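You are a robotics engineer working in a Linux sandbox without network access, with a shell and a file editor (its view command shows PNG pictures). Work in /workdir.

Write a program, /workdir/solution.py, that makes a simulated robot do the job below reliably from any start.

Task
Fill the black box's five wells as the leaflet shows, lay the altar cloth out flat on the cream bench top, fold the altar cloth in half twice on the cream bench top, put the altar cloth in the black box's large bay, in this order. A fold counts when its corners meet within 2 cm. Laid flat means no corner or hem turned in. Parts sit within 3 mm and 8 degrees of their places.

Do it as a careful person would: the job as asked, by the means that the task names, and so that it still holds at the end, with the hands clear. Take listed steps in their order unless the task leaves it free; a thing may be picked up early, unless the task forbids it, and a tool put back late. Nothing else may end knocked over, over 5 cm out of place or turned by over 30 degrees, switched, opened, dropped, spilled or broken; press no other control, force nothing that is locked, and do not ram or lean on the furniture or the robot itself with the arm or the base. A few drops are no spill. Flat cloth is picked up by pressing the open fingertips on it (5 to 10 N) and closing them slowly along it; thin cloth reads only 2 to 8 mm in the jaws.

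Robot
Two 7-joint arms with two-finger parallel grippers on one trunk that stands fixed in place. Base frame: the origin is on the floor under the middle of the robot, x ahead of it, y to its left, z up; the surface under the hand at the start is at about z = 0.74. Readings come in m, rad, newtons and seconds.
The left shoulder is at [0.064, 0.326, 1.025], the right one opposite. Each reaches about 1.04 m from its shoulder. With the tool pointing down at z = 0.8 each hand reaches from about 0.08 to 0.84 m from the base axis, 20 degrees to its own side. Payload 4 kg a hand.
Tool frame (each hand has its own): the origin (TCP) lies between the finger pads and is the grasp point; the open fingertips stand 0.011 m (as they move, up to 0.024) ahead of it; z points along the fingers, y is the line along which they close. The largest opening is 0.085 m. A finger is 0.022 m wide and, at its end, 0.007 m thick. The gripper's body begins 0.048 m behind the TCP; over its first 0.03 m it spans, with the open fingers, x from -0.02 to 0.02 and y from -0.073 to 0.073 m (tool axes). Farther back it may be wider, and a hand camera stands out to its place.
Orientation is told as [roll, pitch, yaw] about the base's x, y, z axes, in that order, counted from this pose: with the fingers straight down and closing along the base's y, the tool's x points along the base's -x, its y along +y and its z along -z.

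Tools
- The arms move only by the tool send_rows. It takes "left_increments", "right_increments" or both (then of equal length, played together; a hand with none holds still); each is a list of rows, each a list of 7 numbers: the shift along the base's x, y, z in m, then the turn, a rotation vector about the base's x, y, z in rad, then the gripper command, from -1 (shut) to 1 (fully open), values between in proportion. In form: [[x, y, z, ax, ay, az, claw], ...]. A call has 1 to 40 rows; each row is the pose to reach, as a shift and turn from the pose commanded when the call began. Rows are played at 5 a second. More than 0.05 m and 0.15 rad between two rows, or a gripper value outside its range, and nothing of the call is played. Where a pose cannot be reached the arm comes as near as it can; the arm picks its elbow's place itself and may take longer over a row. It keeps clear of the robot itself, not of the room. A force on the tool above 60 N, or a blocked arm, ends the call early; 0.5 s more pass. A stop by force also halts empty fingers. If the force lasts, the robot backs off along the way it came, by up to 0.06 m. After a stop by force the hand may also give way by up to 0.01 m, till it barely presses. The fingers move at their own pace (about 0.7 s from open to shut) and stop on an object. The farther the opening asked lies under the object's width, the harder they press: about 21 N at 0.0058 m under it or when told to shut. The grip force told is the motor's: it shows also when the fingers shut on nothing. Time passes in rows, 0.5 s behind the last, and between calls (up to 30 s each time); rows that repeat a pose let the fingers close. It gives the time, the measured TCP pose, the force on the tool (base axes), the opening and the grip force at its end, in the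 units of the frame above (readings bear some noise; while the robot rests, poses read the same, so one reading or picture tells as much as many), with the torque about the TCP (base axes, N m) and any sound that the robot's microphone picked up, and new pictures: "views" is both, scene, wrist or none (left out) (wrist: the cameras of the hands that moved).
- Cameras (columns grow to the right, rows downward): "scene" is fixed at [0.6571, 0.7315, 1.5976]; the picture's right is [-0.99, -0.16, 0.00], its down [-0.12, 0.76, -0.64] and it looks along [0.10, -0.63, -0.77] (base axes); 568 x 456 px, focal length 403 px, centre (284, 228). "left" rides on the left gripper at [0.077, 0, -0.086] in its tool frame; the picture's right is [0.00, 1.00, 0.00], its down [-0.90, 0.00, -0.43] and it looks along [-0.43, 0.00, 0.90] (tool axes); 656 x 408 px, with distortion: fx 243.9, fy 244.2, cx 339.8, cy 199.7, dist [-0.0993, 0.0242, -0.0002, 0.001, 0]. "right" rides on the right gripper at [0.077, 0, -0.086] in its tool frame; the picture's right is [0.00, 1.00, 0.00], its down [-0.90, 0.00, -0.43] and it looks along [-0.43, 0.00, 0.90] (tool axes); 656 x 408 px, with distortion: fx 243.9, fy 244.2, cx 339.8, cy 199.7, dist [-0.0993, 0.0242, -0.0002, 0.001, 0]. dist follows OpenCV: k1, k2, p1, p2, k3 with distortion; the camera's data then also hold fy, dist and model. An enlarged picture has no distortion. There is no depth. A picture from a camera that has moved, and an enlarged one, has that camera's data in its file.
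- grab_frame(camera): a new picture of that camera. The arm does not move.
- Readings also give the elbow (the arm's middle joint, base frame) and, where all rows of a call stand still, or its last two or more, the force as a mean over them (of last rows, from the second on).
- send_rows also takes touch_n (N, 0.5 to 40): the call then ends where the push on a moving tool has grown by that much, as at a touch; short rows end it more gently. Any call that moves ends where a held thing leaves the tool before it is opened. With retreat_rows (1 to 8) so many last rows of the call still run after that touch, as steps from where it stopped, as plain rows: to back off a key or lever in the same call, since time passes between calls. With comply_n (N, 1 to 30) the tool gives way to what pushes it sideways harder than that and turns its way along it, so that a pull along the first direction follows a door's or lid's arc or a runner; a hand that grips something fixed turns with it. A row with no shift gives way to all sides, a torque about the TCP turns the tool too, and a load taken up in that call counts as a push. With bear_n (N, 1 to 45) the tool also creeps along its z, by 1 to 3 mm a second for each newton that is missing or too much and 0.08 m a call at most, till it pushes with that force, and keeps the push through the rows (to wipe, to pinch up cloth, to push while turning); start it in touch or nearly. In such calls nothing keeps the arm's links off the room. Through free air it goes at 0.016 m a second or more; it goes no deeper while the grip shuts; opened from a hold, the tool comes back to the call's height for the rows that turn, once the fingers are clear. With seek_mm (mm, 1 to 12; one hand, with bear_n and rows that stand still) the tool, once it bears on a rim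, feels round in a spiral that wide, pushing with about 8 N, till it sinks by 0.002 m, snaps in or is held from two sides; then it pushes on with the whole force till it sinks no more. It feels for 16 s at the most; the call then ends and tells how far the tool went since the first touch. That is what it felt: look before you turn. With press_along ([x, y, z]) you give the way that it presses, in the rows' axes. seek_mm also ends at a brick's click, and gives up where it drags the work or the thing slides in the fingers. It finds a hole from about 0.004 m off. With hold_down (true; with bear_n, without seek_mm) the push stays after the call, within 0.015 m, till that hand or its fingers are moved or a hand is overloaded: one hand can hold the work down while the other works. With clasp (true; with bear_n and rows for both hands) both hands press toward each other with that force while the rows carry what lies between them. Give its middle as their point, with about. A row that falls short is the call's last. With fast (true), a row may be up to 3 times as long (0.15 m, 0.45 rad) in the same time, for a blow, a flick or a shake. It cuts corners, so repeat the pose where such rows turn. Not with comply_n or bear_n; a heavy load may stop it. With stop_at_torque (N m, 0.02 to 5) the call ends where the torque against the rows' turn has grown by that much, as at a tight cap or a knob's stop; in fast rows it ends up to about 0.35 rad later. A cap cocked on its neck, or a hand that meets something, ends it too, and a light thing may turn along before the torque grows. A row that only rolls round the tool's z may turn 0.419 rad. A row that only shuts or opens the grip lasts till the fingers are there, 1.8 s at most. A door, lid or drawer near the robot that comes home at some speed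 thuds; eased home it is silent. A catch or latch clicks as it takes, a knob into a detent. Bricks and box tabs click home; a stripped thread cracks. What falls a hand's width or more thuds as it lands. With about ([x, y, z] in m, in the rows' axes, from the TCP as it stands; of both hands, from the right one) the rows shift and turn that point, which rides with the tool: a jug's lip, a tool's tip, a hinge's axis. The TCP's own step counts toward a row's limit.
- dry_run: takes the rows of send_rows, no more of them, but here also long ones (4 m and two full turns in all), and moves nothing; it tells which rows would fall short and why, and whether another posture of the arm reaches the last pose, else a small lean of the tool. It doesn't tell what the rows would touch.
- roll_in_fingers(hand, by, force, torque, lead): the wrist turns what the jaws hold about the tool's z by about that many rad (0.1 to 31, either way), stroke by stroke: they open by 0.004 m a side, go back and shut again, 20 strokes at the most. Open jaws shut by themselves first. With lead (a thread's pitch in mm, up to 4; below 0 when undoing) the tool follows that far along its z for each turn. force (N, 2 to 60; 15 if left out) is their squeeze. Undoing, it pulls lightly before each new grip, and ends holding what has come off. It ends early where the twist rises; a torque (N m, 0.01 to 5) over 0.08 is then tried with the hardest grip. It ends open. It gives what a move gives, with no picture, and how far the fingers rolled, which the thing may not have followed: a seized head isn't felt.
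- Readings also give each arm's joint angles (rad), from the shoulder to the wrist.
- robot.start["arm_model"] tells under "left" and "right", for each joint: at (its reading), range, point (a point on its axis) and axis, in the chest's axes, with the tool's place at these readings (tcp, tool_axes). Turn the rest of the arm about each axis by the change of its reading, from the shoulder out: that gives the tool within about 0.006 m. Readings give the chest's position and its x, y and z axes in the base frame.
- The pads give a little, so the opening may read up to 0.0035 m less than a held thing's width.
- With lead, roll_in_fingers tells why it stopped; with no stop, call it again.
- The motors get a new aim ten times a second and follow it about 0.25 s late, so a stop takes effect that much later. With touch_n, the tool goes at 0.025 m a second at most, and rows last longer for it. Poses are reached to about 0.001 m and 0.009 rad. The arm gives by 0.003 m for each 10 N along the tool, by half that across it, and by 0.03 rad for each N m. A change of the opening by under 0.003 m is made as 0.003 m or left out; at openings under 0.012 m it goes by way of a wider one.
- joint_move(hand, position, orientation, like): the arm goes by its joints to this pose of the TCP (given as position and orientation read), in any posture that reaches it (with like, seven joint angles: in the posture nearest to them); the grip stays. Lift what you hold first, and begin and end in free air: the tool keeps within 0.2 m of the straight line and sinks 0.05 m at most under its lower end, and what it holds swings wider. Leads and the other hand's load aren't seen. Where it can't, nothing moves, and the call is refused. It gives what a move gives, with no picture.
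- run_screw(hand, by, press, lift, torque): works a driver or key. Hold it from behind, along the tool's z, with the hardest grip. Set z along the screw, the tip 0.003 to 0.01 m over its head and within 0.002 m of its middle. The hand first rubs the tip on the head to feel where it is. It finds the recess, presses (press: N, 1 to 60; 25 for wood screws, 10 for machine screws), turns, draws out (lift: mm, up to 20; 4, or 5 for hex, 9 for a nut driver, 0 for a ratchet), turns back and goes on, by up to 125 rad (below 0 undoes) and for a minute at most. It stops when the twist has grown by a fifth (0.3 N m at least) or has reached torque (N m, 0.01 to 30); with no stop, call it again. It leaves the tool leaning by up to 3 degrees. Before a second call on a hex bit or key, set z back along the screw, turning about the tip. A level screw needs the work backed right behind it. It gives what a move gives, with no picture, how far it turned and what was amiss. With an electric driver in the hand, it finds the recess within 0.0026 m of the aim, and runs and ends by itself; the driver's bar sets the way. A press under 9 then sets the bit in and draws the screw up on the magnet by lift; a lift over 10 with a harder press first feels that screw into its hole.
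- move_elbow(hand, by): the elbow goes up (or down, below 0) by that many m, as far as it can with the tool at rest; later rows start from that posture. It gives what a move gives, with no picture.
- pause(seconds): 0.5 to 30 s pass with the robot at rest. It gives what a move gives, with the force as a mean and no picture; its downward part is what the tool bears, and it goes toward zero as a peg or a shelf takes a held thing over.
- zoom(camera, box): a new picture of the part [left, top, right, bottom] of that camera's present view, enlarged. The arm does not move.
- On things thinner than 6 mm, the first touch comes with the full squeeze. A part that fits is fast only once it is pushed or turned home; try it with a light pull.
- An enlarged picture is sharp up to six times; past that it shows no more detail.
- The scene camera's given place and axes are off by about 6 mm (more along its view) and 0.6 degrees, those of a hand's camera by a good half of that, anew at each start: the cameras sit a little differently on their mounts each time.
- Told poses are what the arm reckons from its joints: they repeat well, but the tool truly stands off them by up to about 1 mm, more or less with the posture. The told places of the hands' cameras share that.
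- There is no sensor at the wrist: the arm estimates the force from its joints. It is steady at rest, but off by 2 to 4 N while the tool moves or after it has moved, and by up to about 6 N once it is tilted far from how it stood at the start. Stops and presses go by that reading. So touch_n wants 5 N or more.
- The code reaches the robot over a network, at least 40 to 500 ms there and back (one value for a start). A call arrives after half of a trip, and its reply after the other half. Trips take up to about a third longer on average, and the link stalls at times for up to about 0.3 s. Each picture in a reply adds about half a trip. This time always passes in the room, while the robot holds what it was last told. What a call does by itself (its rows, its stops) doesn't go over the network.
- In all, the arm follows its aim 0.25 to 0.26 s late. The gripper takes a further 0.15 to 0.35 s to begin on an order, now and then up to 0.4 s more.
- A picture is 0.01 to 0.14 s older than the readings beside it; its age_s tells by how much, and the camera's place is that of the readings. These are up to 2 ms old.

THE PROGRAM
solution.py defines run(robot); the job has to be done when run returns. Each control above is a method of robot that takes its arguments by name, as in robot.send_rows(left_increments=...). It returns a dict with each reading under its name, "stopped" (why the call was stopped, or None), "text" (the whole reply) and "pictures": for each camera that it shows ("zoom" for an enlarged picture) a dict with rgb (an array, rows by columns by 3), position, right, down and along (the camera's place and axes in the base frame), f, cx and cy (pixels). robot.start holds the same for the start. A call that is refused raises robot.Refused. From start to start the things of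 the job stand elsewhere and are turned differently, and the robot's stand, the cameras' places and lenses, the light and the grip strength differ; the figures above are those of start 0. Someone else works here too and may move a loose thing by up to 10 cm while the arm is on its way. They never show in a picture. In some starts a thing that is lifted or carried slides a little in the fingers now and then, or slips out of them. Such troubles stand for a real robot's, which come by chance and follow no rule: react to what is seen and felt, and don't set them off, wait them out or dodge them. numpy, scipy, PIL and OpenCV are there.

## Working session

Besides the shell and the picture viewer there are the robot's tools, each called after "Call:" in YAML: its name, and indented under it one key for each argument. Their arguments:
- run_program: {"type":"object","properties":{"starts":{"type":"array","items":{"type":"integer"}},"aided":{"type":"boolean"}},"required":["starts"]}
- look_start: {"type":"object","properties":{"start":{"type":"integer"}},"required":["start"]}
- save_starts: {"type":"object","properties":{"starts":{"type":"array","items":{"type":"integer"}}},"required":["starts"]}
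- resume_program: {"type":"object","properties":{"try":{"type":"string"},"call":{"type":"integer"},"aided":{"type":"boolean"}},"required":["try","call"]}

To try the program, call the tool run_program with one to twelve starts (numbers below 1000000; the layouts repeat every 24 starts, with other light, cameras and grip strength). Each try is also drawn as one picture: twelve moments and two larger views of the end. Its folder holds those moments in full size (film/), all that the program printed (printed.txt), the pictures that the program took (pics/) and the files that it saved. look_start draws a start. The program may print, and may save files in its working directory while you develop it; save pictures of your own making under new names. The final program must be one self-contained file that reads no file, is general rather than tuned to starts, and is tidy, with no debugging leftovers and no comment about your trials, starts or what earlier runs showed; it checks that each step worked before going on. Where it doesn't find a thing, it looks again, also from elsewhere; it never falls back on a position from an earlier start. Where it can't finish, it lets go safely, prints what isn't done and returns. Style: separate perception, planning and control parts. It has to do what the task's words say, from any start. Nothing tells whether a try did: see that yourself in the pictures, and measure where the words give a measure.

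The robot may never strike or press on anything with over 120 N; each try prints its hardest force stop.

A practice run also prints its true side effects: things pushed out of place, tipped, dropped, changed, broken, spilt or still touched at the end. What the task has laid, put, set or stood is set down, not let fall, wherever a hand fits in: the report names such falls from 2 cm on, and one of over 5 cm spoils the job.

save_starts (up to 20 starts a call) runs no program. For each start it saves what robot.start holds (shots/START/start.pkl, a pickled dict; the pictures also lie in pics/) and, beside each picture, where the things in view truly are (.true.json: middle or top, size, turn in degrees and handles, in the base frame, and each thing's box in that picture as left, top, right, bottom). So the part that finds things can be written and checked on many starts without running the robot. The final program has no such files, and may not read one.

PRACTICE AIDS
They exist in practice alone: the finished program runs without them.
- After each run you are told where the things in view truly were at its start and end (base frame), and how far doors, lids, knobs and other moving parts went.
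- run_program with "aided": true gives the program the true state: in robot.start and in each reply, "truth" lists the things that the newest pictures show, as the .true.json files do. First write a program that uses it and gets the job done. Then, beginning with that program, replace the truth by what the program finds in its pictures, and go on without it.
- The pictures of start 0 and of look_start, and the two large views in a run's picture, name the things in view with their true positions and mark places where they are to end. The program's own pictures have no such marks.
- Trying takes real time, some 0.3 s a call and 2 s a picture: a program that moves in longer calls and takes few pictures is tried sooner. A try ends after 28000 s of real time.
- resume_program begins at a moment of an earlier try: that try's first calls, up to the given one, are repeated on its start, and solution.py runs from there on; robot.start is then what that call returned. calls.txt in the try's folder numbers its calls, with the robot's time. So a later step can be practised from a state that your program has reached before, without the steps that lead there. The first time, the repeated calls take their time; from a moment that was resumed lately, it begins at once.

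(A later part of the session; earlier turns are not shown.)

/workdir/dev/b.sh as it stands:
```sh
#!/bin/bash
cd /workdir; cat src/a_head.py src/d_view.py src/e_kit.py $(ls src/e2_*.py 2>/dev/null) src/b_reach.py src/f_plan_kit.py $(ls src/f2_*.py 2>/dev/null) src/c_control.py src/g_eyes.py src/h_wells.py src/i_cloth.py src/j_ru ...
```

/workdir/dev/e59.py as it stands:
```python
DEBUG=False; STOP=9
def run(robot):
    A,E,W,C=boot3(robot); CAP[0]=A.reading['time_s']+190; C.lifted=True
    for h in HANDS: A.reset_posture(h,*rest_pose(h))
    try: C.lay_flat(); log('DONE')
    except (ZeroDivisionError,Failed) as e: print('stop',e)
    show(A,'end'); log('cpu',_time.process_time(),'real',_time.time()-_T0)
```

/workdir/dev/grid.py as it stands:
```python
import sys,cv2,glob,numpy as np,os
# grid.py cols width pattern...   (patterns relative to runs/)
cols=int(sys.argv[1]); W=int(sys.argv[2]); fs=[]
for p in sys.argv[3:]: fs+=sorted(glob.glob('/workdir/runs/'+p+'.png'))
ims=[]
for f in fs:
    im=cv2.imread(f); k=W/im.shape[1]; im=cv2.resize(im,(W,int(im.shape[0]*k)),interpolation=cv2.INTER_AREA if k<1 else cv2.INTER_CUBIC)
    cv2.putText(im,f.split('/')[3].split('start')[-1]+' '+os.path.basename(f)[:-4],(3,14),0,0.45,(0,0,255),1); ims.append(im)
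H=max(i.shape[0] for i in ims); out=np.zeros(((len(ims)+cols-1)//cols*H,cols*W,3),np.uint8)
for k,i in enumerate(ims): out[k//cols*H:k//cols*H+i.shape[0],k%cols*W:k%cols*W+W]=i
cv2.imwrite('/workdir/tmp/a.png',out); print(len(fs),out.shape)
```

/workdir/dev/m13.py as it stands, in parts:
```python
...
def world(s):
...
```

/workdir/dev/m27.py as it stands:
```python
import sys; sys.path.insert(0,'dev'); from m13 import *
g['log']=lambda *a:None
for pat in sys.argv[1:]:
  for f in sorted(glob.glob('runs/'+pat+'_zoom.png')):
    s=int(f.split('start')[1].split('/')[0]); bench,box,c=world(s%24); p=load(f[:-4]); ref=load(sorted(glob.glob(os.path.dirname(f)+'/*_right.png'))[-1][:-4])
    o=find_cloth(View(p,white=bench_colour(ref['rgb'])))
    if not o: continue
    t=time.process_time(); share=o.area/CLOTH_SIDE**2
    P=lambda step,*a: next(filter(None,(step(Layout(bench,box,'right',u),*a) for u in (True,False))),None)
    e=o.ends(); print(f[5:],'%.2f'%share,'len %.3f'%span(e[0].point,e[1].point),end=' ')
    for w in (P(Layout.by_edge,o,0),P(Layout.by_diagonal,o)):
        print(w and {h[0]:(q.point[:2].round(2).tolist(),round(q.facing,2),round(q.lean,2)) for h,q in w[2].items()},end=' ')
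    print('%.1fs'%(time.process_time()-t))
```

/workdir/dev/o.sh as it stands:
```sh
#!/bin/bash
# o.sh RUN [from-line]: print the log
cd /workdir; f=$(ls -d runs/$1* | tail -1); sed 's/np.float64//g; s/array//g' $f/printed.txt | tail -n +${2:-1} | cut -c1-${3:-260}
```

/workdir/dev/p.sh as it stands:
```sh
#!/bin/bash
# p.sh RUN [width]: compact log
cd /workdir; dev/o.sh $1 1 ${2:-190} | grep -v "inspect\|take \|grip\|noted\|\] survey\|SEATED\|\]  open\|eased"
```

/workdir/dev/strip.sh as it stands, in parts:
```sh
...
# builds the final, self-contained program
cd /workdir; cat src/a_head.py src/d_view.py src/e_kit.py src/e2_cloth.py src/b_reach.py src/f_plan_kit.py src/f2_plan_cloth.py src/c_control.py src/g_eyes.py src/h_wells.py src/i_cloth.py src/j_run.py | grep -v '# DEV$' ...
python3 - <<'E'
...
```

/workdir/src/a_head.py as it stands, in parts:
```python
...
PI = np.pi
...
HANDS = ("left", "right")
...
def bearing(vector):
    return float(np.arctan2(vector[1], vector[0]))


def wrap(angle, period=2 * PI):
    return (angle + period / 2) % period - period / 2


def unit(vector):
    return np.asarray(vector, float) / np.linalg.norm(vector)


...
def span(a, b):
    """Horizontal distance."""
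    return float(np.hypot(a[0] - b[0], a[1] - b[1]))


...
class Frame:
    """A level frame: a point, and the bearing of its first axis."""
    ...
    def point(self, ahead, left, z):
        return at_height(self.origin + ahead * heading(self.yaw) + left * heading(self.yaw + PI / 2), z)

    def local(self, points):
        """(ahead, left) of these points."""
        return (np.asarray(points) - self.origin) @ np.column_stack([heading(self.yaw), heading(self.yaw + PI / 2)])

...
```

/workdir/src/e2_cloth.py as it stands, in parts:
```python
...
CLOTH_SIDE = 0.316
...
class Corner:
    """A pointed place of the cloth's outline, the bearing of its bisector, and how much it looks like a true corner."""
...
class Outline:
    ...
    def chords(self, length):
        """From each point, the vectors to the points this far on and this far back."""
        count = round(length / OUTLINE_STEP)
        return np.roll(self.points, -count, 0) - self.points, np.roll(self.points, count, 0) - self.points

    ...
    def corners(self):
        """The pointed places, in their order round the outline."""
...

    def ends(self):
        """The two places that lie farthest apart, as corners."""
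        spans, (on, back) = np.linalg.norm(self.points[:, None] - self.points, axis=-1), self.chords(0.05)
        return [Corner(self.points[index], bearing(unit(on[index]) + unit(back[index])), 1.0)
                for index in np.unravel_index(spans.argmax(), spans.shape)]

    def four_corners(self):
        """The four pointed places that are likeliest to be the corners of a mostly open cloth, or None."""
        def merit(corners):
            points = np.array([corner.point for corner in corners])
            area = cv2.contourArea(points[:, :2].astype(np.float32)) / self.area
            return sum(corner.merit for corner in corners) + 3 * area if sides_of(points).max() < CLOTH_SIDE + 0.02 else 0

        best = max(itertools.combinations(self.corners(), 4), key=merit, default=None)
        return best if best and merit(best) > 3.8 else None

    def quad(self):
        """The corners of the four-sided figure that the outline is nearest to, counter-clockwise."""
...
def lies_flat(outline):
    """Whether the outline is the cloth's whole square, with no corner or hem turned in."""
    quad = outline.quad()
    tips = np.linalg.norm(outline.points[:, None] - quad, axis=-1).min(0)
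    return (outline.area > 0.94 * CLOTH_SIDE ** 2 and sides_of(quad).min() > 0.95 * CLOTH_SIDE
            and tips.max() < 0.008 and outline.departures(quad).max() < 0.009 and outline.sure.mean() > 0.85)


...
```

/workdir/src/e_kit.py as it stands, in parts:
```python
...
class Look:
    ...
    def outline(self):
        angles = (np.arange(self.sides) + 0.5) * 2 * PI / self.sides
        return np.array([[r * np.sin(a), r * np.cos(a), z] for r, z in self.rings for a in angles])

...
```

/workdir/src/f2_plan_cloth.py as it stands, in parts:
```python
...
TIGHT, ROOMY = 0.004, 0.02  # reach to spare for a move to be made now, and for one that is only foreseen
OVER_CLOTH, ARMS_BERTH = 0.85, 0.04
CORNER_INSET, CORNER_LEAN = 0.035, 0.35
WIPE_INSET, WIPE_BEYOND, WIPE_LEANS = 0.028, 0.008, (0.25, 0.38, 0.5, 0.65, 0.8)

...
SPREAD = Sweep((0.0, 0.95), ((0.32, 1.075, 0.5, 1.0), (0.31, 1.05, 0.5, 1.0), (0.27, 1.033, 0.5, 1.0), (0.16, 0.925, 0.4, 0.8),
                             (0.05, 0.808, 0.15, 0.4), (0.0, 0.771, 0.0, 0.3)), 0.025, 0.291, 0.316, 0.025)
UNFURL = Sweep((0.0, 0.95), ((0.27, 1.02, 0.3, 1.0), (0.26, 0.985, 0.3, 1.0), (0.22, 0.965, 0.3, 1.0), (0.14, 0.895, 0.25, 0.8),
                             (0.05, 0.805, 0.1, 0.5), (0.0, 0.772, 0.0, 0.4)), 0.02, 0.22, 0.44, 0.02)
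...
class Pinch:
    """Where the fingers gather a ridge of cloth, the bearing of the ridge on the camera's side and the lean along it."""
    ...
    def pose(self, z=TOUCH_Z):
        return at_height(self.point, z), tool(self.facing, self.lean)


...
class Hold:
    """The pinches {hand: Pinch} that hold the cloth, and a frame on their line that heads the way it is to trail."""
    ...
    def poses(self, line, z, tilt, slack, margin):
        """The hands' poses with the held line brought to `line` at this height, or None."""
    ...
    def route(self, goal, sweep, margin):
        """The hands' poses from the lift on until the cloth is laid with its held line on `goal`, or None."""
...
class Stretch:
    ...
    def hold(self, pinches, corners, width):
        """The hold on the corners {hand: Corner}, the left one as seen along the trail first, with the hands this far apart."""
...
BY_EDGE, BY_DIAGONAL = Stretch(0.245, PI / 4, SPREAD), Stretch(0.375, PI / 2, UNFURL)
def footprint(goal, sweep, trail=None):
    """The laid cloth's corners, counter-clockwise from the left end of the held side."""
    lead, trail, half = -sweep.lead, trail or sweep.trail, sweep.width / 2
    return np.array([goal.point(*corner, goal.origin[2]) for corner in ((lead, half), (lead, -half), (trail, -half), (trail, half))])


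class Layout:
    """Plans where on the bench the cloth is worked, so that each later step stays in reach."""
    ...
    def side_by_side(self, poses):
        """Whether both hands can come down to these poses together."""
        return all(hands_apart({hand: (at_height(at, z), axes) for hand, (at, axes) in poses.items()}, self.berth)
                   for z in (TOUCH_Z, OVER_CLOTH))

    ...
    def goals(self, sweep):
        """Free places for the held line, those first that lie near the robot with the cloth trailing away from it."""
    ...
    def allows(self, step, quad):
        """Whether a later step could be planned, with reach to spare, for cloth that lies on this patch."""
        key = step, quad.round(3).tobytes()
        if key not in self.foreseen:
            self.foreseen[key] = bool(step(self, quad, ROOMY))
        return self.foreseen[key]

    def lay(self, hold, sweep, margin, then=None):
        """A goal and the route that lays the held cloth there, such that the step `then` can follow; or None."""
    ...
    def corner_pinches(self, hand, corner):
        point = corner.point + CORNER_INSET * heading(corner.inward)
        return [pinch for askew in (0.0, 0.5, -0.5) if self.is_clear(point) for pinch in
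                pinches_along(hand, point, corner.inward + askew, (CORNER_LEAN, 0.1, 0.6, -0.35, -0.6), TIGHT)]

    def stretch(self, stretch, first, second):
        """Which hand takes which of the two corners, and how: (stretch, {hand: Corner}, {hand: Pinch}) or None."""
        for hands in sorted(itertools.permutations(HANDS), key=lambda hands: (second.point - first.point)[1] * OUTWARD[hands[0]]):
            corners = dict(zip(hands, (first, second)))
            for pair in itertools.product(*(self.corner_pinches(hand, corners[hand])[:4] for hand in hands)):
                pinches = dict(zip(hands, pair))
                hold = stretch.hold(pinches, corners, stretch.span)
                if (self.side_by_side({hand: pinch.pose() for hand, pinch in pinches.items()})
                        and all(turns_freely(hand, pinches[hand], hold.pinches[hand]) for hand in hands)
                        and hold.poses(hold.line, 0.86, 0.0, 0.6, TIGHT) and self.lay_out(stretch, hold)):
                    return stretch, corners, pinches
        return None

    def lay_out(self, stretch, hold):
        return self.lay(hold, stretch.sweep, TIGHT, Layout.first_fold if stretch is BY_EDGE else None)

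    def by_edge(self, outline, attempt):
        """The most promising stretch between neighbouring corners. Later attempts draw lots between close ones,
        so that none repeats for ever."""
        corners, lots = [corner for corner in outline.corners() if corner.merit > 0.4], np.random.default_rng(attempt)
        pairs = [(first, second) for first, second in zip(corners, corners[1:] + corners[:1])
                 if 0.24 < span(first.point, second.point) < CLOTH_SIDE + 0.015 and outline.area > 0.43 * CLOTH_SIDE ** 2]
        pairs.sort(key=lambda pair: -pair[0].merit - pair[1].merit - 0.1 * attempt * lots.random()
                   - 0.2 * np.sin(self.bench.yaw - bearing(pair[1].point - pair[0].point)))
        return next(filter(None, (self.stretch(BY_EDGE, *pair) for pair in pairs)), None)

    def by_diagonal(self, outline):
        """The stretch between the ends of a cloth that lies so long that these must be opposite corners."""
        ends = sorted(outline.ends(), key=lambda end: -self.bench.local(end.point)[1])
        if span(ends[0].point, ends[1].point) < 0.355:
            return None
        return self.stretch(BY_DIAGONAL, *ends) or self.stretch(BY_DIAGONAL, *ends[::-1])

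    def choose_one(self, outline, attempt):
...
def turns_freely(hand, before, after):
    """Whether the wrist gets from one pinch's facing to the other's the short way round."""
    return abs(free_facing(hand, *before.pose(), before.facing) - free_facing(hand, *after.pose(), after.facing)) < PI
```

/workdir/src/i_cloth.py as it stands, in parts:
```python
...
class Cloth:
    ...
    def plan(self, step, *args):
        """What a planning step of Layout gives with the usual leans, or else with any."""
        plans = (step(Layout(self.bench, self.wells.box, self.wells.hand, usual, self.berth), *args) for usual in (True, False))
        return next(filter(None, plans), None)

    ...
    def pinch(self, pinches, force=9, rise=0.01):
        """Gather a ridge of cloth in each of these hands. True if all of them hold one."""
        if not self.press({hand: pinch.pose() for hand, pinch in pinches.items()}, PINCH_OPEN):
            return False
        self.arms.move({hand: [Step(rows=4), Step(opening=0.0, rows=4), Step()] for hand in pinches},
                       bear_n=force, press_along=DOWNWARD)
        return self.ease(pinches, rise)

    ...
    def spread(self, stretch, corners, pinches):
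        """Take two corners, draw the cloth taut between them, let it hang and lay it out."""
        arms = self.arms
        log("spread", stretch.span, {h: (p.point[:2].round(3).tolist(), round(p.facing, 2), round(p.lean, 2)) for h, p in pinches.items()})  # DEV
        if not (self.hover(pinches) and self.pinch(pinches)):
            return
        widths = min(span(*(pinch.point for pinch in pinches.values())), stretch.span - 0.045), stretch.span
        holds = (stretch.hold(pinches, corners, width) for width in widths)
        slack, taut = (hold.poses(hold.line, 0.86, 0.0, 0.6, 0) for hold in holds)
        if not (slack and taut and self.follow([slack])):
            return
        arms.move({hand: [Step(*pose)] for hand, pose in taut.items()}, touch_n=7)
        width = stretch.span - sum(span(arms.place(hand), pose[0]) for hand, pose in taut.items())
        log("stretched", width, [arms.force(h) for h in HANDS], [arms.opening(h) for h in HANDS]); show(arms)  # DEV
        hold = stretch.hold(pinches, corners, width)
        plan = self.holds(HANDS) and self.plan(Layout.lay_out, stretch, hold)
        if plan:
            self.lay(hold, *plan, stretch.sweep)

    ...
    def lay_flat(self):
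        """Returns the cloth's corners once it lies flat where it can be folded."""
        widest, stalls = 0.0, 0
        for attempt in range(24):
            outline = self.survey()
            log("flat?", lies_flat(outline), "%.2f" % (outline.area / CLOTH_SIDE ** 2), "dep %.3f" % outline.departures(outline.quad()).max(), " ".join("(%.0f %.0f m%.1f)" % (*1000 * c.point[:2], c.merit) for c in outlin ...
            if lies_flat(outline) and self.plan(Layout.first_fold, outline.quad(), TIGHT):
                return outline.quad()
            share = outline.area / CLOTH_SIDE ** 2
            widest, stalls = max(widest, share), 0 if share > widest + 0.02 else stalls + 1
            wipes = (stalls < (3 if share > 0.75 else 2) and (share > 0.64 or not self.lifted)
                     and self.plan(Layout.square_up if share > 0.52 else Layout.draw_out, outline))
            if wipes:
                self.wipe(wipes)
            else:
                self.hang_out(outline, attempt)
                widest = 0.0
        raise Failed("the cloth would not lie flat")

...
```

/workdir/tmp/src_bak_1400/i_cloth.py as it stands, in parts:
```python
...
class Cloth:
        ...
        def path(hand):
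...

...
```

```bash
cd /workdir && dev/p.sh 082 200 | head -24; cat runs/082*/calls.txt | head -42 | tr '\n' ';'; python3 dev/grid.py 3 480 '082_start22/pics/*_zoom'
```

```text
[ 20.7] flat? False 0.33 dep 0.089 (805 500 m0.6) (645 375 m1.0) (697 328 m1.0) (848 403 m0.7) (845 478 m0.8)
[ 41.2] hang open 0.16 top 1.21 (702 395 241) (714 364 421) (699 412 216) (737 463 125) 183 30 139 211 313 111
[ 46.4] laid open 0.39 top 0.806 (693 142 1) (710 -62 9) (701 175 1) (689 321 1) 205 34 179 237 384 146
[ 53.1] flat? False 0.40 dep 0.068 (687 319 m0.6) (717 -68 m0.1)
[ 53.1] spread 0.375 {'left': ([0.683, 0.284], -1.69, (0.35)), 'right': ([0.707, -0.034], 1.78, (0.35))}
[ 75.4] stretched 0.3739 [([ 0.5, -1.9,  0.4]), ([-1.6,  1.1, -0.1])] [0.0024, 0.0035]
[ 78.9] hang open 0.19 top 1.022 (852 129 85) (854 -43 256) (847 149 86) (850 374 262) 243 21 302 257 417 286
[ 83.2] laid open 0.45 top 0.778 (744 135 1) (581 -42 8) (770 152 1) (580 373 14) 241 31 289 271 415 292
[ 90.7] flat? False 0.47 dep 0.149 (768 151 m0.6) (574 363 m0.4) (554 -60 m0.9)
[ 90.7] spread 0.375 {'left': ([0.58, 0.329], -1.39, (0.35)), 'right': ([0.565, -0.026], 1.25, (0.35))}
[113.5] stretched 0.374 [([-0.2,  0.2,  1. ]), ([-1.5,  2.2,  0.7])] [0.0032, 0.0041]
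[116.5] hang open 0.19 top 1.026 (891 141 82) (839 -49 286) (890 149 83) (843 371 276) 284 8 305 288 420 298
[120.1] laid open 0.43 top 0.779 (753 147 1) (580 -47 39) (763 156 1) (581 373 29) 263 13 285 276 420 285
[126.2] flat? False 0.43 dep 0.138 (761 156 m0.7) (547 357 m0.8) (544 -38 m0.7) (575 -49 m0.4)
[126.2] spread 0.375 {'left': ([0.563, 0.326], -1.12, (0.35)), 'right': ([0.572, -0.014], 1.66, (0.35))}
[149.5] stretched 0.3731 [([-0.7, -1.1, -0.2]), ([-2.4,  2.3, -0.2])] [0.0024, 0.0024]
[152.4] hang open 0.24 top 1.024 (911 140 79) (831 -55 265) (913 154 100) (850 364 281) 281 25 308 279 420 284
[156.2] laid open 0.41 top 0.78 (754 140 1) (566 -61 23) (754 146 2) (590 365 32) 276 6 280 280 427 275
[162.8] flat? False 0.42 dep 0.102 (541 340 m0.8) (559 -66 m0.5) (586 -66 m0.2)
[162.8] spread 0.375 {'left': ([0.556, 0.309], -1.13, (0.35)), 'right': ([0.58, -0.031], 1.69, (0.35))}
[187.1] stretched 0.3727 [([-1.1, -3.1, -0.9]), ([-3. ,  2.2,  0.1])] [0.0019, 0.0024]
[190.2] hang open 0.21 top 1.036 (899 131 77) (848 -44 261) (906 147 131) (855 362 275) 259 57 307 238 406 264
stop division by zero
[193.8] end open 0.42 top 0.789 (757 131 1) (579 -45 14) (736 131 3) (590 364 23) 251 21 288 236 409 276
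1 1.1 s pause;2 1.9 s send_rows;3 2.0 s grab_frame;4 9.2 s joint_move;5 16.6 s joint_move;6 20.7 s send_rows;7 20.7 s grab_frame;8 20.9 s zoom;9 25.4 s send_rows;10 26.9 s send_rows;11 28.3 s send_rows;12 36.5 s send_rows;13 37.6 s send_rows;14 41.2 s send_rows;15 46.4 s send_rows;16 48.5 s send_rows;17 53.1 s send_rows;18 53.2 s grab_frame;19 53.3 s zoom;20 58.5 s send_rows;21 60.0 s send_rows;22 61.5 s send_rows;23 70.9 s send_rows;24 72.1 s send_rows;25 73.6 s send_rows;26 75.4 s send_rows;27 78.9 s send_rows;28 83.2 s send_rows;29 85.9 s send_rows;30 90.7 s send_rows;31 90.8 s grab_frame;32 90.9 s zoom;33 98.0 s send_rows;34 99.7 s send_rows;35 101.1 s send_rows;36 109.3 s send_rows;37 110.4 s send_rows;38 112.0 s send_rows;39 113.5 s send_rows;40 116.5 s send_rows;41 120.1 s send_rows;42 122.5 s send_rows;5 (602, 1440, 3)
```

View /workdir/tmp/a.png

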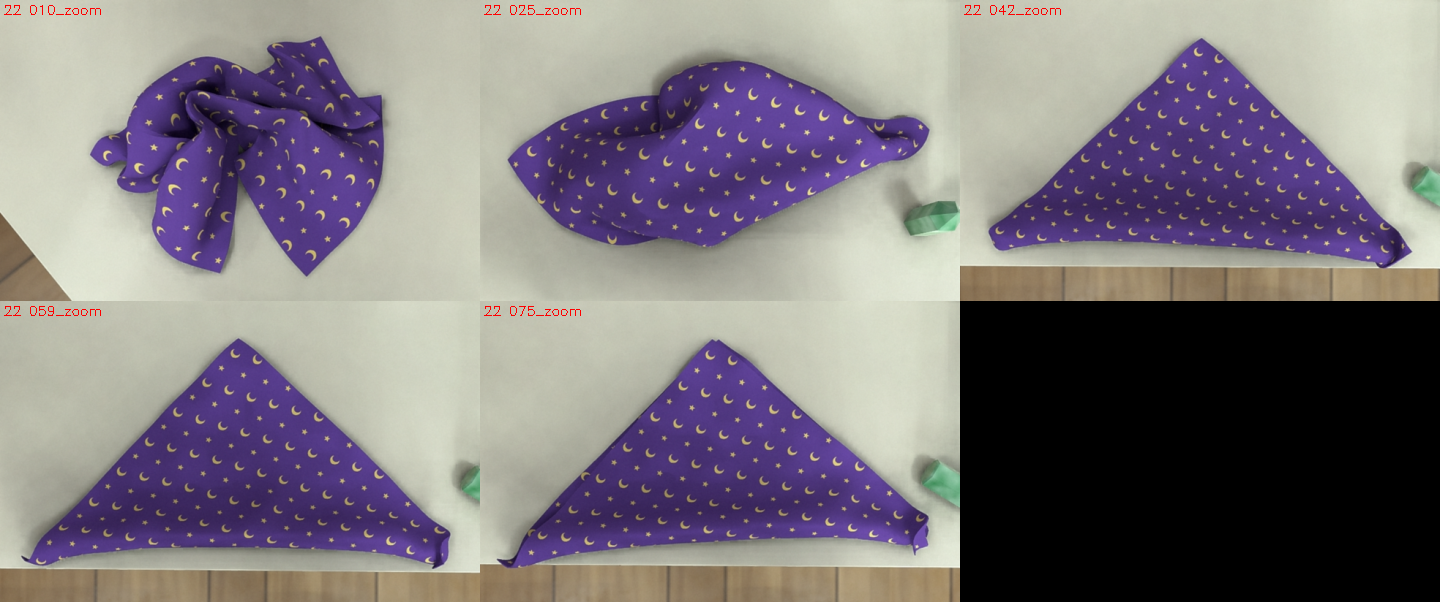

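```bash
cd /workdir && python3 - <<'E'
p='src/f2_plan_cloth.py'; s=open(p).read()
s=s.replace('''        return self.lay(hold, stretch.sweep, TIGHT, Layout.first_fold if stretch is BY_EDGE else None)
''','''        return self.lay(hold, stretch.sweep, TIGHT, Layout.first_fold if stretch is BY_EDGE else Layout.open_triangle)

    def open_triangle(self, quad, _margin):
        """The stretch along a side of the triangle that lies on this patch."""
        points = quad[0], quad[1], quad[2:].mean(0)
        left, right, apex = (Corner(point, bearing(np.mean(points, 0) - point), 1.0) for point in points)
        return self.stretch(BY_EDGE, right, apex) or self.stretch(BY_EDGE, apex, left)
''')
s=s.replace('''        corners, lots = [corner for corner in outline.corners() if corner.merit > 0.4], np.random.default_rng(attempt)
        pairs = [(first, second) for first, second in zip(corners, corners[1:] + corners[:1])
                 if 0.24 < span(first.point, second.point) < CLOTH_SIDE + 0.015 and outline.area > 0.43 * CLOTH_SIDE ** 2]
''','''        corners = outline.triangle() or [corner for corner in outline.corners()
                                         if corner.merit > 0.4 and outline.area > 0.45 * CLOTH_SIDE ** 2]
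        lots = np.random.default_rng(attempt)
        pairs = [(first, second) for first, second in zip(corners, corners[1:] + corners[:1])
                 if 0.24 < span(first.point, second.point) < CLOTH_SIDE + 0.015]
''')
s=s.replace("ends = sorted(outline.ends(), key=lambda end: -self.bench.local(end.point)[1])","ends = sorted(outline.ends(), key=lambda end: self.bench.local(end.point)[1])")
open(p,'w').write(s)
p='src/e2_cloth.py'; s=open(p).read()
a=s.index('    def ends(self)'); b=s.index('    def four_corners')
s=s[:a]+'''    def tips(self, indices):
        """These places as corners, whatever their shape, in their order round the outline."""
        on, back = self.chords(0.06)
        return [Corner(self.points[index], bearing(unit(on[index]) + unit(back[index])), 1.0) for index in sorted(indices)]

    @property
    def farthest(self):
        spans = np.linalg.norm(self.points[:, None] - self.points, axis=-1)
        return np.unravel_index(spans.argmax(), spans.shape)

    def triangle(self):
        """The three corners of a cloth that lies doubled along its diagonal, or None."""
        first, second = self.points[list(self.farthest)]
        areas = np.abs(np.cross(self.points - first, second - first)[:, 2]) / 2
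        fits = span(first, second) > 0.37 and self.area < 1.3 * areas.max()
        return self.tips([*self.farthest, areas.argmax()]) if fits else None

'''+s[b:]
open(p,'w').write(s)
p='src/f2_plan_cloth.py'; s=open(p).read()
s=s.replace("sorted(outline.ends(), key","sorted(outline.tips(outline.farthest), key")
open(p,'w').write(s)
E
sed -i 's/e=o.ends();/e=o.tips(o.farthest); print(bool(o.triangle()),end=" ");/' dev/m27.py
cat >> dev/m27.py <<'E'
    if w:
        st,co,pi=w; goal,route=P(Layout.lay_out,st,st.hold(pi,co,st.span)); print('   goal',bench.local(goal.origin).round(2),round(goal.yaw-bench.yaw,2))
E
python3 dev/m27.py '082_start22/pics/*' '081_start22/pics/22*' '076_start14/pics/24*' | sed 's/np.float64//g'
```

```text
False 082_start22/pics/010_zoom.png 0.33 len 0.252 None None 0.1s
False 082_start22/pics/025_zoom.png 0.40 len 0.390 None None 98.3s
True 082_start22/pics/042_zoom.png 0.47 len 0.426 None None 105.7s
True 082_start22/pics/059_zoom.png 0.44 len 0.410 None None 102.9s
True 082_start22/pics/075_zoom.png 0.42 len 0.411 None None 83.9s
False 081_start22/pics/227_zoom.png 0.40 len 0.402 None None 69.6s
False 076_start14/pics/243_zoom.png 0.38 len 0.391 None None 66.9s
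```

```bash
cd /workdir && cat > dev/m28.py <<'E'
import sys; sys.path.insert(0,'dev'); from m13 import *
g['log']=lambda *a:None
for s in map(int,sys.argv[1:]):
  bench,box,c=world(s); L=Layout(bench,box,'right',True)
  print('start',s,bench,bench.local(box.origin))
  G=[q for q in L.goals(UNFURL) if abs(wrap(q.yaw-bench.yaw-PI))<0.1]; print(len(G),[bench.local(q.origin).round(2).tolist() for q in G[:8]])
  for goal in G[:6]:
    quad=footprint(goal,UNFURL); points = quad[0], quad[1], quad[2:].mean(0)
    left, right, apex = (Corner(point, bearing(np.mean(points, 0) - point), 1.0) for point in points)
    hold=Hold({'right':Pinch(goal.point(0,0.187,0),goal.yaw-PI/2,0.35),'left':Pinch(goal.point(0,-0.187,0),goal.yaw+PI/2,0.35)},goal)
    print(bench.local(goal.origin).round(2),'route',bool(hold.route(goal,UNFURL,TIGHT)),[bool(hold.poses(Frame(goal.point(b,0,0),goal.yaw),*r,TIGHT)) for b,*r in UNFURL.waypoints])
    for first,second in ((right,apex),(apex,left)):
      for hands in itertools.permutations(HANDS):
        corners = dict(zip(hands, (first, second))); n=[0]*5
        for pair in itertools.product(*(L.corner_pinches(hand, corners[hand])[:4] for hand in hands)):
            pinches = dict(zip(hands, pair)); hold = BY_EDGE.hold(pinches, corners, BY_EDGE.span); n[0]+=1
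            if not L.side_by_side({hand: pinch.pose() for hand, pinch in pinches.items()}): continue
            n[1]+=1
            if not all(turns_freely(hand, pinches[hand], hold.pinches[hand]) for hand in hands): continue
            n[2]+=1
            if not hold.poses(hold.line, 0.86, 0.0, 0.6, TIGHT): continue
            n[3]+=1; n[4]+=bool(L.lay_out(BY_EDGE,hold))
        print('   ',hands,[len(L.corner_pinches(hand, corners[hand])) for hand in hands],n)
E
timeout 500 python3 dev/m28.py 22 8| sed 's/np.float64//g' | cut -c1-200
```

```text
start 22 Frame(origin=array([0.54, 0.  , 0.  ]), yaw=(0.0)) [ 0.20990739 -0.22301584]
32 [[0.28, 0.15], [0.28, 0.18], [0.28, 0.21], [0.28, 0.24], [0.32, 0.15], [0.28, 0.27], [0.32, 0.18], [0.28, 0.3]]
[0.28 0.15] route True [True, True, True, True, True, True]
    ('left', 'right') [2, 5] [8, 6, 6, 6, 0]
    ('right', 'left') [0, 11] [0, 0, 0, 0, 0]
    ('left', 'right') [11, 0] [0, 0, 0, 0, 0]
    ('right', 'left') [5, 1] [4, 0, 0, 0, 0]
[0.28 0.18] route True [True, True, True, True, True, True]
    ('left', 'right') [3, 4] [12, 5, 5, 5, 0]
    ('right', 'left') [0, 11] [0, 0, 0, 0, 0]
    ('left', 'right') [11, 0] [0, 0, 0, 0, 0]
    ('right', 'left') [4, 1] [4, 0, 0, 0, 0]
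[0.28 0.21] route True [True, True, True, True, True, True]
    ('left', 'right') [3, 4] [12, 5, 5, 5, 0]
    ('right', 'left') [0, 11] [0, 0, 0, 0, 0]
    ('left', 'right') [11, 0] [0, 0, 0, 0, 0]
    ('right', 'left') [4, 2] [8, 0, 0, 0, 0]
[0.28 0.24] route True [True, True, True, True, True, True]
    ('left', 'right') [3, 3] [9, 4, 4, 4, 0]
    ('right', 'left') [0, 11] [0, 0, 0, 0, 0]
    ('left', 'right') [11, 0] [0, 0, 0, 0, 0]
    ('right', 'left') [3, 2] [6, 0, 0, 0, 0]
[0.32 0.15] route True [True, True, True, True, True, True]
    ('left', 'right') [1, 4] [4, 2, 2, 2, 0]
    ('right', 'left') [0, 10] [0, 0, 0, 0, 0]
    ('left', 'right') [10, 0] [0, 0, 0, 0, 0]
    ('right', 'left') [4, 0] [0, 0, 0, 0, 0]
[0.28 0.27] route True [True, True, True, True, True, True]
    ('left', 'right') [3, 1] [3, 2, 2, 2, 0]
    ('right', 'left') [0, 11] [0, 0, 0, 0, 0]
    ('left', 'right') [11, 0] [0, 0, 0, 0, 0]
    ('right', 'left') [1, 3] [3, 0, 0, 0, 0]
start 8 Frame(origin=array([0.49, 0.  , 0.  ]), yaw=(0.0)) [ 0.25389252 -0.30356799]
34 [[0.28, 0.12], [0.28, 0.15], [0.28, 0.18], [0.28, 0.21], [0.32, 0.12], [0.28, 0.24], [0.32, 0.15], [0.28, 0.27]]
[0.28 0.12] route True [True, True, True, True, True, True]
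    ('left', 'right') [8, 11] [16, 9, 9, 9, 9]
    ('right', 'left') [0, 13] [0, 0, 0, 0, 0]
    ('left', 'right') [13, 2] [8, 6, 6, 6, 3]
    ('right', 'left') [11, 2] [8, 0, 0, 0, 0]
[0.28 0.15] route True [True, True, True, True, True, True]
    ('left', 'right') [6, 11] [16, 9, 9, 9, 9]
    ('right', 'left') [0, 13] [0, 0, 0, 0, 0]
    ('left', 'right') [13, 2] [8, 6, 6, 6, 3]
    ('right', 'left') [11, 3] [12, 0, 0, 0, 0]
[0.28 0.18] route True [True, True, True, True, True, True]
    ('left', 'right') [6, 9] [16, 9, 9, 9, 9]
    ('right', 'left') [0, 12] [0, 0, 0, 0, 0]
    ('left', 'right') [12, 1] [4, 4, 4, 4, 4]
    ('right', 'left') [9, 3] [12, 0, 0, 0, 0]
[0.28 0.21] route True [True, True, True, True, True, True]
    ('left', 'right') [4, 4] [16, 10, 10, 10, 10]
    ('right', 'left') [0, 12] [0, 0, 0, 0, 0]
    ('left', 'right') [12, 1] [4, 4, 4, 4, 4]
    ('right', 'left') [4, 4] [16, 1, 1, 0, 0]
[0.32 0.12] route True [True, True, True, True, True, True]
    ('left', 'right') [2, 9] [8, 3, 3, 3, 3]
    ('right', 'left') [0, 12] [0, 0, 0, 0, 0]
    ('left', 'right') [12, 0] [0, 0, 0, 0, 0]
    ('right', 'left') [9, 1] [4, 0, 0, 0, 0]
[0.28 0.24] route True [True, True, True, True, True, True]
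    ('left', 'right') [4, 4] [16, 8, 8, 8, 8]
    ('right', 'left') [0, 12] [0, 0, 0, 0, 0]
    ('left', 'right') [12, 1] [4, 4, 4, 4, 4]
    ('right', 'left') [4, 4] [16, 1, 1, 0, 0]
```

```bash
cd /workdir && cat > dev/m29.py <<'E'
import sys; sys.path.insert(0,'dev'); from m13 import *
g['log']=lambda *a:None
for s in map(int,sys.argv[1:]):
  bench,box,c=world(s); L=Layout(bench,box,'right',True)
  G=[q for q in L.goals(UNFURL) if abs(wrap(q.yaw-bench.yaw-PI))<0.1]
  goal=G[0]
  quad=footprint(goal,UNFURL); points = quad[0], quad[1], quad[2:].mean(0)
  left, right, apex = (Corner(point, bearing(np.mean(points, 0) - point), 1.0) for point in points)
  corners=dict(left=right,right=apex); pinches={h:L.corner_pinches(h,corners[h])[0] for h in HANDS}; hold=BY_EDGE.hold(pinches,corners,BY_EDGE.span); print(hold)
  print('lift',bool(hold.poses(hold.line, 0.95, 0.0, 1.0, TIGHT)))
  for q in L.goals(SPREAD)[:12]:
    print(bench.local(q.origin).round(2),round(q.yaw,2),bool(hold.route(q,SPREAD,TIGHT)),[int(bool(hold.poses(Frame(q.point(b,0,0),q.yaw),*r,TIGHT))) for b,*r in SPREAD.waypoints],L.allows(Layout.first_fold,footprint(q,SPREAD)))
E
timeout 500 python3 dev/m29.py 22 | sed 's/np.float64//g' | cut -c1-400
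```

```text
Hold(pinches={'left': Pinch(point=array([0.81448099, 0.3288122 , 0.        ]), facing=(1.5551936957520205), lean=0.0), 'right': Pinch(point=array([0.638558  , 0.15829503, 0.        ]), facing=(-0.01560263104287607), lean=0.35)}, line=Frame(origin=array([0.7265195 , 0.24355362, 0.74      ]), yaw=-0.8010007944403243))
lift True
[0.05 0.09] 0.0 False [0, 0, 0, 0, 0, 0] True
[0.05 0.12] 0.0 False [0, 0, 0, 0, 0, 0] True
[0.05 0.15] 0.0 False [0, 0, 0, 0, 0, 0] True
[0.05 0.18] 0.0 False [0, 0, 0, 0, 0, 0] True
[0.05 0.21] 0.0 False [0, 0, 0, 0, 0, 0] False
[0.05 0.24] 0.0 True [1, 1, 1, 1, 1, 1] False
[0.05 0.27] 0.0 True [1, 1, 1, 1, 1, 1] False
[0.05 0.3 ] 0.0 True [1, 1, 1, 1, 1, 1] False
[0.05 0.33] 0.0 True [1, 1, 1, 1, 1, 1] False
[0.05 0.36] 0.0 True [1, 1, 1, 1, 1, 1] False
[0.05 0.39] 0.0 True [1, 1, 1, 1, 1, 1] False
[ 0.18 -0.04] 1.57 False [0, 0, 0, 0, 0, 0] True
```

```bash
cd /workdir && python3 - <<'E'
p='src/f2_plan_cloth.py'; s=open(p).read()
a=s.index('    def lay_out(self'); b=s.index('    def by_edge')
s=s[:a]+s[b:]
s=s.replace("self.lay_out(stretch, hold)","self.lay(hold, stretch.sweep, TIGHT)")
s=s.replace('''        """The stretch between the ends of a cloth that lies so long that these must be opposite corners."""''','''        """The stretch between the ends of a cloth that lies so long that these must be opposite corners.
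        The triangle is to point at the robot, for then it opens away from it."""''')
s=s.replace('''        if span(ends[0].point, ends[1].point) < 0.355:
            return None
        return self.stretch(BY_DIAGONAL, *ends) or self.stretch(BY_DIAGONAL, *ends[::-1])
''','''        return self.stretch(BY_DIAGONAL, *ends) if span(ends[0].point, ends[1].point) > 0.355 else None
''')
open(p,'w').write(s)
p='src/i_cloth.py'; s=open(p).read()
s=s.replace("self.plan(Layout.lay_out, stretch, hold)","self.plan(Layout.lay, hold, stretch.sweep, TIGHT)")
open(p,'w').write(s)
E
sed -i 's/P(Layout.lay_out,st,st.hold(pi,co,st.span))/P(Layout.lay,st.hold(pi,co,st.span),st.sweep,TIGHT)/' dev/m27.py
python3 dev/m27.py '082_start22/pics/*' '081_start22/pics/22*' '076_start14/pics/24*' | sed 's/np.float64//g'; sed -i 's/L.lay_out(BY_EDGE,hold)/L.lay(hold,SPREAD,TIGHT)/; s/G\[:6\]/G[:2]/' dev/m28.py; python3 dev/m28.py 22 14 16 | sed 's/np.float64//g' | cut -c1-200
```

```text
False 082_start22/pics/010_zoom.png 0.33 len 0.252 None None 0.1s
False 082_start22/pics/025_zoom.png 0.40 len 0.390 None {'r': ([0.71, -0.03], 1.78, (0.35)), 'l': ([0.68, 0.29], -1.72, (0.35))} 0.1s
   goal [0.28 0.15] 3.14
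True 082_start22/pics/042_zoom.png 0.47 len 0.426 None {'r': ([0.57, -0.03], 1.23, (0.35)), 'l': ([0.58, 0.33], -1.38, (0.35))} 3.0s
   goal [0.28 0.15] 3.14
True 082_start22/pics/059_zoom.png 0.44 len 0.410 None {'r': ([0.58, -0.01], 1.51, (0.35)), 'l': ([0.56, 0.33], -1.11, (0.35))} 2.6s
   goal [0.28 0.15] 3.14
True 082_start22/pics/075_zoom.png 0.42 len 0.411 None {'r': ([0.58, -0.03], 1.59, (0.35)), 'l': ([0.56, 0.31], -1.13, (0.35))} 2.8s
   goal [0.28 0.15] 3.14
False 081_start22/pics/227_zoom.png 0.40 len 0.402 None {'r': ([0.7, -0.04], 1.52, (0.35)), 'l': ([0.76, 0.29], 1.11, (0.35))} 0.1s
   goal [0.28 0.15] 3.14
False 076_start14/pics/243_zoom.png 0.38 len 0.391 None {'r': ([0.7, 0.03], 1.57, (0.35)), 'l': ([0.74, 0.35], -2.1, (0.1))} 0.1s
   goal [0.28 0.21] 3.14
start 22 Frame(origin=array([0.54, 0.  , 0.  ]), yaw=(0.0)) [ 0.20990739 -0.22301584]
32 [[0.28, 0.15], [0.28, 0.18], [0.28, 0.21], [0.28, 0.24], [0.32, 0.15], [0.28, 0.27], [0.32, 0.18], [0.28, 0.3]]
[0.28 0.15] route True [True, True, True, True, True, True]
    ('left', 'right') [2, 5] [8, 6, 6, 6, 6]
    ('right', 'left') [0, 11] [0, 0, 0, 0, 0]
    ('left', 'right') [11, 0] [0, 0, 0, 0, 0]
    ('right', 'left') [5, 1] [4, 0, 0, 0, 0]
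[0.28 0.18] route True [True, True, True, True, True, True]
    ('left', 'right') [3, 4] [12, 5, 5, 5, 5]
    ('right', 'left') [0, 11] [0, 0, 0, 0, 0]
    ('left', 'right') [11, 0] [0, 0, 0, 0, 0]
    ('right', 'left') [4, 1] [4, 0, 0, 0, 0]
start 14 Frame(origin=array([0.54, 0.  , 0.  ]), yaw=(0.0)) [ 0.2306185  -0.19725303]
28 [[0.28, 0.21], [0.28, 0.24], [0.28, 0.27], [0.28, 0.3], [0.32, 0.21], [0.28, 0.33], [0.32, 0.24], [0.28, 0.36]]
[0.28 0.21] route True [True, True, True, True, True, True]
    ('left', 'right') [3, 4] [12, 5, 5, 5, 5]
    ('right', 'left') [0, 11] [0, 0, 0, 0, 0]
    ('left', 'right') [11, 0] [0, 0, 0, 0, 0]
    ('right', 'left') [4, 2] [8, 0, 0, 0, 0]
[0.28 0.24] route True [True, True, True, True, True, True]
    ('left', 'right') [3, 3] [9, 4, 4, 4, 4]
    ('right', 'left') [0, 11] [0, 0, 0, 0, 0]
    ('left', 'right') [11, 0] [0, 0, 0, 0, 0]
    ('right', 'left') [3, 2] [6, 0, 0, 0, 0]
start 16 Frame(origin=array([ 0.38194156, -0.38194156,  0.        ]), yaw=(-0.7853981633974483)) [ 0.22708443 -0.20381201]
28 [[0.28, 0.6], [0.28, 0.57], [0.28, 0.54], [0.28, 0.51], [0.28, 0.48], [0.28, 0.45], [0.32, 0.6], [0.27, 0.42]]
[0.28 0.6 ] route False [False, False, False, False, False, False]
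    ('left', 'right') [0, 0] [0, 0, 0, 0, 0]
    ('right', 'left') [0, 1] [0, 0, 0, 0, 0]
    ('left', 'right') [1, 1] [1, 1, 1, 1, 1]
    ('right', 'left') [0, 0] [0, 0, 0, 0, 0]
[0.28 0.57] route False [False, False, False, False, False, False]
    ('left', 'right') [0, 1] [0, 0, 0, 0, 0]
    ('right', 'left') [0, 2] [0, 0, 0, 0, 0]
    ('left', 'right') [2, 2] [4, 4, 4, 4, 4]
    ('right', 'left') [1, 0] [0, 0, 0, 0, 0]
```

```bash
cd /workdir && sed -i 's/+190; C.lifted=True/+150; C.lifted=True/; /reset_posture/d' dev/e59.py && dev/b.sh e59
```

```text
(no output)
```

Call:
resume_program:
  try: "082_start22"
  call: 19
  aided: true

```text
start 22: the program ran to its end; ended at 143 s after 48 calls; force stops 0; side effects: none; picture: runs/083_start22/film.png
truly, at the start (base frame, m): altar kit box middle [0.749, -0.249, 0.757], turned -92.0 degrees; votive candle middle [0.585, -0.2, 0.769], turned -75.0 degrees; moon oil bottle middle [0.6, -0.142, 0.779], turned -109.0 degrees; rose salt jar middle [0.595, -0.387, 0.771], turned -60.0 degrees; jade point middle [0.632, -0.057, 0.776], turned -61.0 degrees; incense tube middle [0.599, -0.322, 0.772], turned -101.0 degrees; altar cloth middle [0.727, 0.449, 0.761], its own corners [[0.628, 0.523, 0.742], [0.646, 0.375, 0.741], [0.698, 0.328, 0.741], [0.849, 0.48, 0.741]], 33% lying open; cream bench top top [0.9, 0.15, 0.74], turned 180.0 degrees; black box's large bay top [0.75, -0.223, 0.744], turned 178.0 degrees
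truly, at the end (base frame, m): altar kit box middle [0.749, -0.249, 0.757], turned -92.0 degrees; votive candle middle [0.585, -0.2, 0.769], turned -75.0 degrees; moon oil bottle middle [0.6, -0.142, 0.779], turned -109.0 degrees; rose salt jar middle [0.595, -0.387, 0.771], turned -60.0 degrees; jade point middle [0.632, -0.057, 0.776], turned -61.0 degrees; incense tube middle [0.599, -0.322, 0.772], turned -101.0 degrees; altar cloth middle [0.728, 0.178, 0.741], its own corners [[0.573, 0.023, 0.741], [0.888, 0.021, 0.744], [0.883, 0.334, 0.741], [0.568, 0.336, 0.741]], 99% lying open; cream bench top top [0.9, 0.15, 0.74], turned 180.0 degrees; black box's large bay top [0.75, -0.223, 0.744], turned 178.0 degrees
7 [array([ 0.7, -1.4,  0.5]), array([-1.9,  1.5, -0.9])] [0.0024, 0.0027]
[ 72.8]  open 0.28 top 0.866 (688 109 1) (714 -81 111) (696 146 39) (677 343 100) 221 54 254 239 426 207
[ 75.4] hang open 0.19 top 1.025 (520 135 93) (548 -58 269) (548 146 79) (547 368 262) 263 33 289 279 426 288
[ 79.0] laid open 0.42 top 0.78 (632 142 2) (814 -58 22) (647 147 1) (815 367 12) 271 16 290 265 425 277
[ 81.3] released open 0.46 top 0.77 (633 143 2) (845 -50 4) (648 148 1) (827 363 10) 287 16 293 279 413 280
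[ 85.1] survey open 0.46 top 0.77 (633 143 2) (845 -50 4) (648 148 1) (827 363 10) 287 16 293 279 413 280
[ 85.1] flat? False 0.45 dep 0.149 (833 366 m0.6) (633 141 m1.0)
[ 85.1] spread 0.245 {'left': ([0.821, 0.333], 0.73, np.float64(0.35)), 'right': ([0.668, 0.143], 0.05, np.float64(0.35))}
[100.9] eased [0.014, 0.0019]
[104.7] stretched 0.2423 [array([-0.7,  1.1, -0.6]), array([ 1.4,  2.6, -0.4])] [0.014, 0.0019]
[104.7]  open 0.39 top 0.865 (636 136 106) (824 -16 1) (658 204 3) (813 357 109) 264 125 283 276 388 242
[108.4] hang open 0.18 top 1.08 (894 95 304) (932 101 52) (892 379 75) (891 372 310) 255 365 277 282 376 235
[112.4] laid open 0.79 top 0.78 (573 92 16) (862 100 9) (821 406 1) (571 373 31) 289 400 281 309 400 254
[114.5] released open 0.87 top 0.776 (566 92 13) (862 101 9) (838 411 1) (556 386 1) 296 419 294 311 418 283
[119.2] survey open 0.87 top 0.776 (566 92 13) (862 101 9) (838 411 1) (556 386 1) 296 419 294 311 418 283
[119.2] flat? False 0.85 dep 0.042 (834 406 m0.9) (551 383 m0.9) (563 93 m0.9) (861 98 m1.0)
[119.2] wipe {'right': ([0.582, 0.114], [0.579, 0.036]), 'left': ([0.819, 0.382], [0.867, 0.324])}
[127.2] wiped open 0.94 top 0.755 (562 19 1) (874 42 10) (895 344 1) (580 334 1) 313 465 316 303 414 315
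[130.4] survey open 0.93 top 0.755 (567 22 1) (874 41 10) (886 343 1) (580 332 1) 308 453 310 302 414 306
[130.4] flat? False 0.91 dep 0.007 (881 339 m1.0) (580 330 m0.7) (566 23 m0.9) (873 38 m1.0)
[130.4] wipe {'right': ([0.852, 0.056], [0.867, 0.036]), 'left': ([0.599, 0.309], [0.579, 0.324])}
[138.9] wiped open 1.0 top 0.743 (571 24 1) (890 21 1) (878 340 1) (559 342 1) 319 441 318 319 461 319
[142.7] survey open 0.99 top 0.752 (573 23 1) (888 21 4) (883 334 1) (568 336 1) 315 439 313 313 449 315
[142.7] flat? True 0.97 dep 0.006 (879 331 m1.0) (567 333 m0.8) (572 24 m1.0) (887 20 m0.7)
[142.7] DONE
[142.7] end open 0.99 top 0.752 (573 23 1) (888 21 4) (883 334 1) (568 336 1) 315 439 313 313 449 315
[142.7] cpu 3.4221 real 398.1959
```

```bash
cd /workdir && python3 - <<'E'
p='src/f2_plan_cloth.py'; s=open(p).read()
s=s.replace("if corner.merit > 0.4 and outline.area > 0.45 * CLOTH_SIDE ** 2]","if corner.merit > 0.4 and outline.share > MOSTLY_OPEN]")
s=s.replace("> 0.355 else None","> 0.368 else None")
s=s.replace("CORNER_INSET, CORNER_LEAN = 0.035, 0.35","CORNER_INSET, CORNER_LEAN = 0.035, 0.35\nMOSTLY_OPEN = 0.64  # a share of the cloth that no doubled one shows")
open(p,'w').write(s)
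p='src/e2_cloth.py'; s=open(p).read()
s=s.replace('''    @property
    def middle(self):''','''    @property
    def share(self):
        return self.area / CLOTH_SIDE ** 2

    @property
    def middle(self):''')
s=s.replace("outline.area > 0.94 * CLOTH_SIDE ** 2 and","outline.share > 0.94 and")
open(p,'w').write(s)
p='src/i_cloth.py'; s=open(p).read()
s=s.replace("share = outline.area / CLOTH_SIDE ** 2","share = outline.share").replace("share > 0.64 or not","share > MOSTLY_OPEN or not")
open(p,'w').write(s)
E
dev/b.sh e58
```

```text
(no output)
```

Call:
resume_program:
  try: "078_start16"
  call: 87
  aided: true

```text
start 16: the program ran to its end; ended at 410 s after 107 calls; force stops 0; side effects: none; picture: runs/084_start16/film.png
truly, at the start (base frame, m): altar kit box middle [0.387, -0.71, 0.757], turned -116.0 degrees; votive candle middle [0.175, -0.656, 0.769], turned -153.0 degrees; moon oil bottle middle [0.322, -0.527, 0.779], turned -107.0 degrees; rose salt jar middle [0.191, -0.828, 0.771], turned -146.0 degrees; jade point middle [0.23, -0.593, 0.776], turned -116.0 degrees; incense tube middle [0.154, -0.755, 0.772], turned -102.0 degrees; altar cloth middle [0.761, -0.267, 0.761], its own corners [[0.743, -0.145, 0.742], [0.652, -0.262, 0.741], [0.655, -0.333, 0.741], [0.869, -0.331, 0.741]], 33% lying open; cream bench top top [0.672, -0.601, 0.74], turned 135.0 degrees; black box's large bay top [0.399, -0.687, 0.744], turned 154.0 degrees
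truly, at the end (base frame, m): altar kit box middle [0.389, -0.709, 0.757], turned -116.0 degrees; incense tube middle [0.269, -0.767, 0.784], turned -102.0 degrees; altar cloth middle [0.699, -0.328, 0.741], its own corners [[0.699, -0.116, 0.741], [0.477, -0.329, 0.741], [0.698, -0.541, 0.741], [0.926, -0.33, 0.741]], 97% lying open; cream bench top top [0.672, -0.601, 0.74], turned 135.0 degrees; black box's large bay top [0.4, -0.686, 0.744], turned 154.0 degrees; leaflet middle [0.826, -0.676, 0.873], turned -133.0 degrees
.875, -0.331], [0.895, -0.331])}
[360.3] wiped open 0.97 top 0.748 (694 -115 1) (464 -326 2) (693 -542 1) (928 -329 1) 312 427 317 315 464 317
[365.9] survey open 0.97 top 0.75 (699 -116 1) (477 -329 1) (698 -541 1) (926 -330 1) 308 425 312 306 449 311
[365.9] flat? True 0.94 dep 0.006 (923 -330 m0.9) (700 -118 m0.7) (478 -329 m0.7) (699 -539 m0.6)
[365.9] fold 1 {'right': ([0.7918, -0.4215], -0.75, np.float64(0.35)), 'left': ([0.6019, -0.2431], -0.75, np.float64(0.35))} Frame(origin=array([ 0.80640805, -0.20869385,  0.74      ]), yaw=np.float64(3.926500018772315))
[372.6] lies on 384 [0.0041, 0.0408, 0.0609]
[377.9] survey open 0.97 top 0.75 (699 -116 1) (477 -329 1) (698 -541 1) (926 -330 1) 308 425 312 306 449 311
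[377.9] neat? [0.3108, 0.3114, 0.3143, 0.3123] 0.0057 gaps [] [[0.4713, -0.3302], [0.6983, -0.5425], [0.9272, -0.3313], [0.6984, -0.1158]]
[377.9] fold 1 {'right': ([0.7917, -0.4213], -0.75, np.float64(0.35)), 'left': ([0.6018, -0.243], -0.75, np.float64(0.35))} Frame(origin=array([ 0.80640805, -0.20869385,  0.74      ]), yaw=np.float64(3.926500018772315))
[384.1] lies on 363 [0.0035, 0.0416, 0.0592]
[388.7] survey open 0.97 top 0.75 (699 -116 1) (477 -329 1) (698 -541 1) (926 -330 1) 308 425 312 306 449 311
[388.7] neat? [0.311, 0.3124, 0.315, 0.3125] 0.0059 gaps [] [[0.4714, -0.3303], [0.6982, -0.5431], [0.928, -0.3316], [0.6987, -0.1157]]
[388.7] fold 1 {'right': ([0.7921, -0.4217], -0.75, np.float64(0.35)), 'left': ([0.6019, -0.243], -0.75, np.float64(0.35))} Frame(origin=array([ 0.80640805, -0.20869385,  0.74      ]), yaw=np.float64(3.926500018772315))
[394.9] lies on 354 [0.0041, 0.0435, 0.0618]
[400.2] survey open 0.97 top 0.75 (699 -116 1) (477 -329 1) (698 -541 1) (926 -330 1) 308 425 312 306 449 311
[400.2] neat? [0.3106, 0.312, 0.3144, 0.312] 0.0055 gaps [] [[0.4715, -0.3301], [0.6977, -0.5429], [0.9272, -0.3316], [0.6984, -0.116]]
[400.2] AGAIN after 1
[403.1] survey open 0.97 top 0.75 (699 -116 1) (477 -329 1) (698 -541 1) (926 -330 1) 308 425 312 306 449 311
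[403.1] flat? True 0.94 dep 0.006 (923 -329 m0.9) (699 -118 m0.8) (478 -329 m0.7) (699 -539 m0.7)
[403.1] fold 1 {'right': ([0.7916, -0.4214], -0.76, np.float64(0.35)), 'left': ([0.6018, -0.2427], -0.76, np.float64(0.35))} Frame(origin=array([ 0.80640805, -0.20869385,  0.74      ]), yaw=np.float64(3.926500018772315))
stop division by zero
[409.3] end open 0.97 top 0.75 (699 -116 1) (477 -329 1) (698 -541 1) (926 -330 1) 308 425 312 306 449 311
[409.3] cpu 8.7467 real 523.278
```

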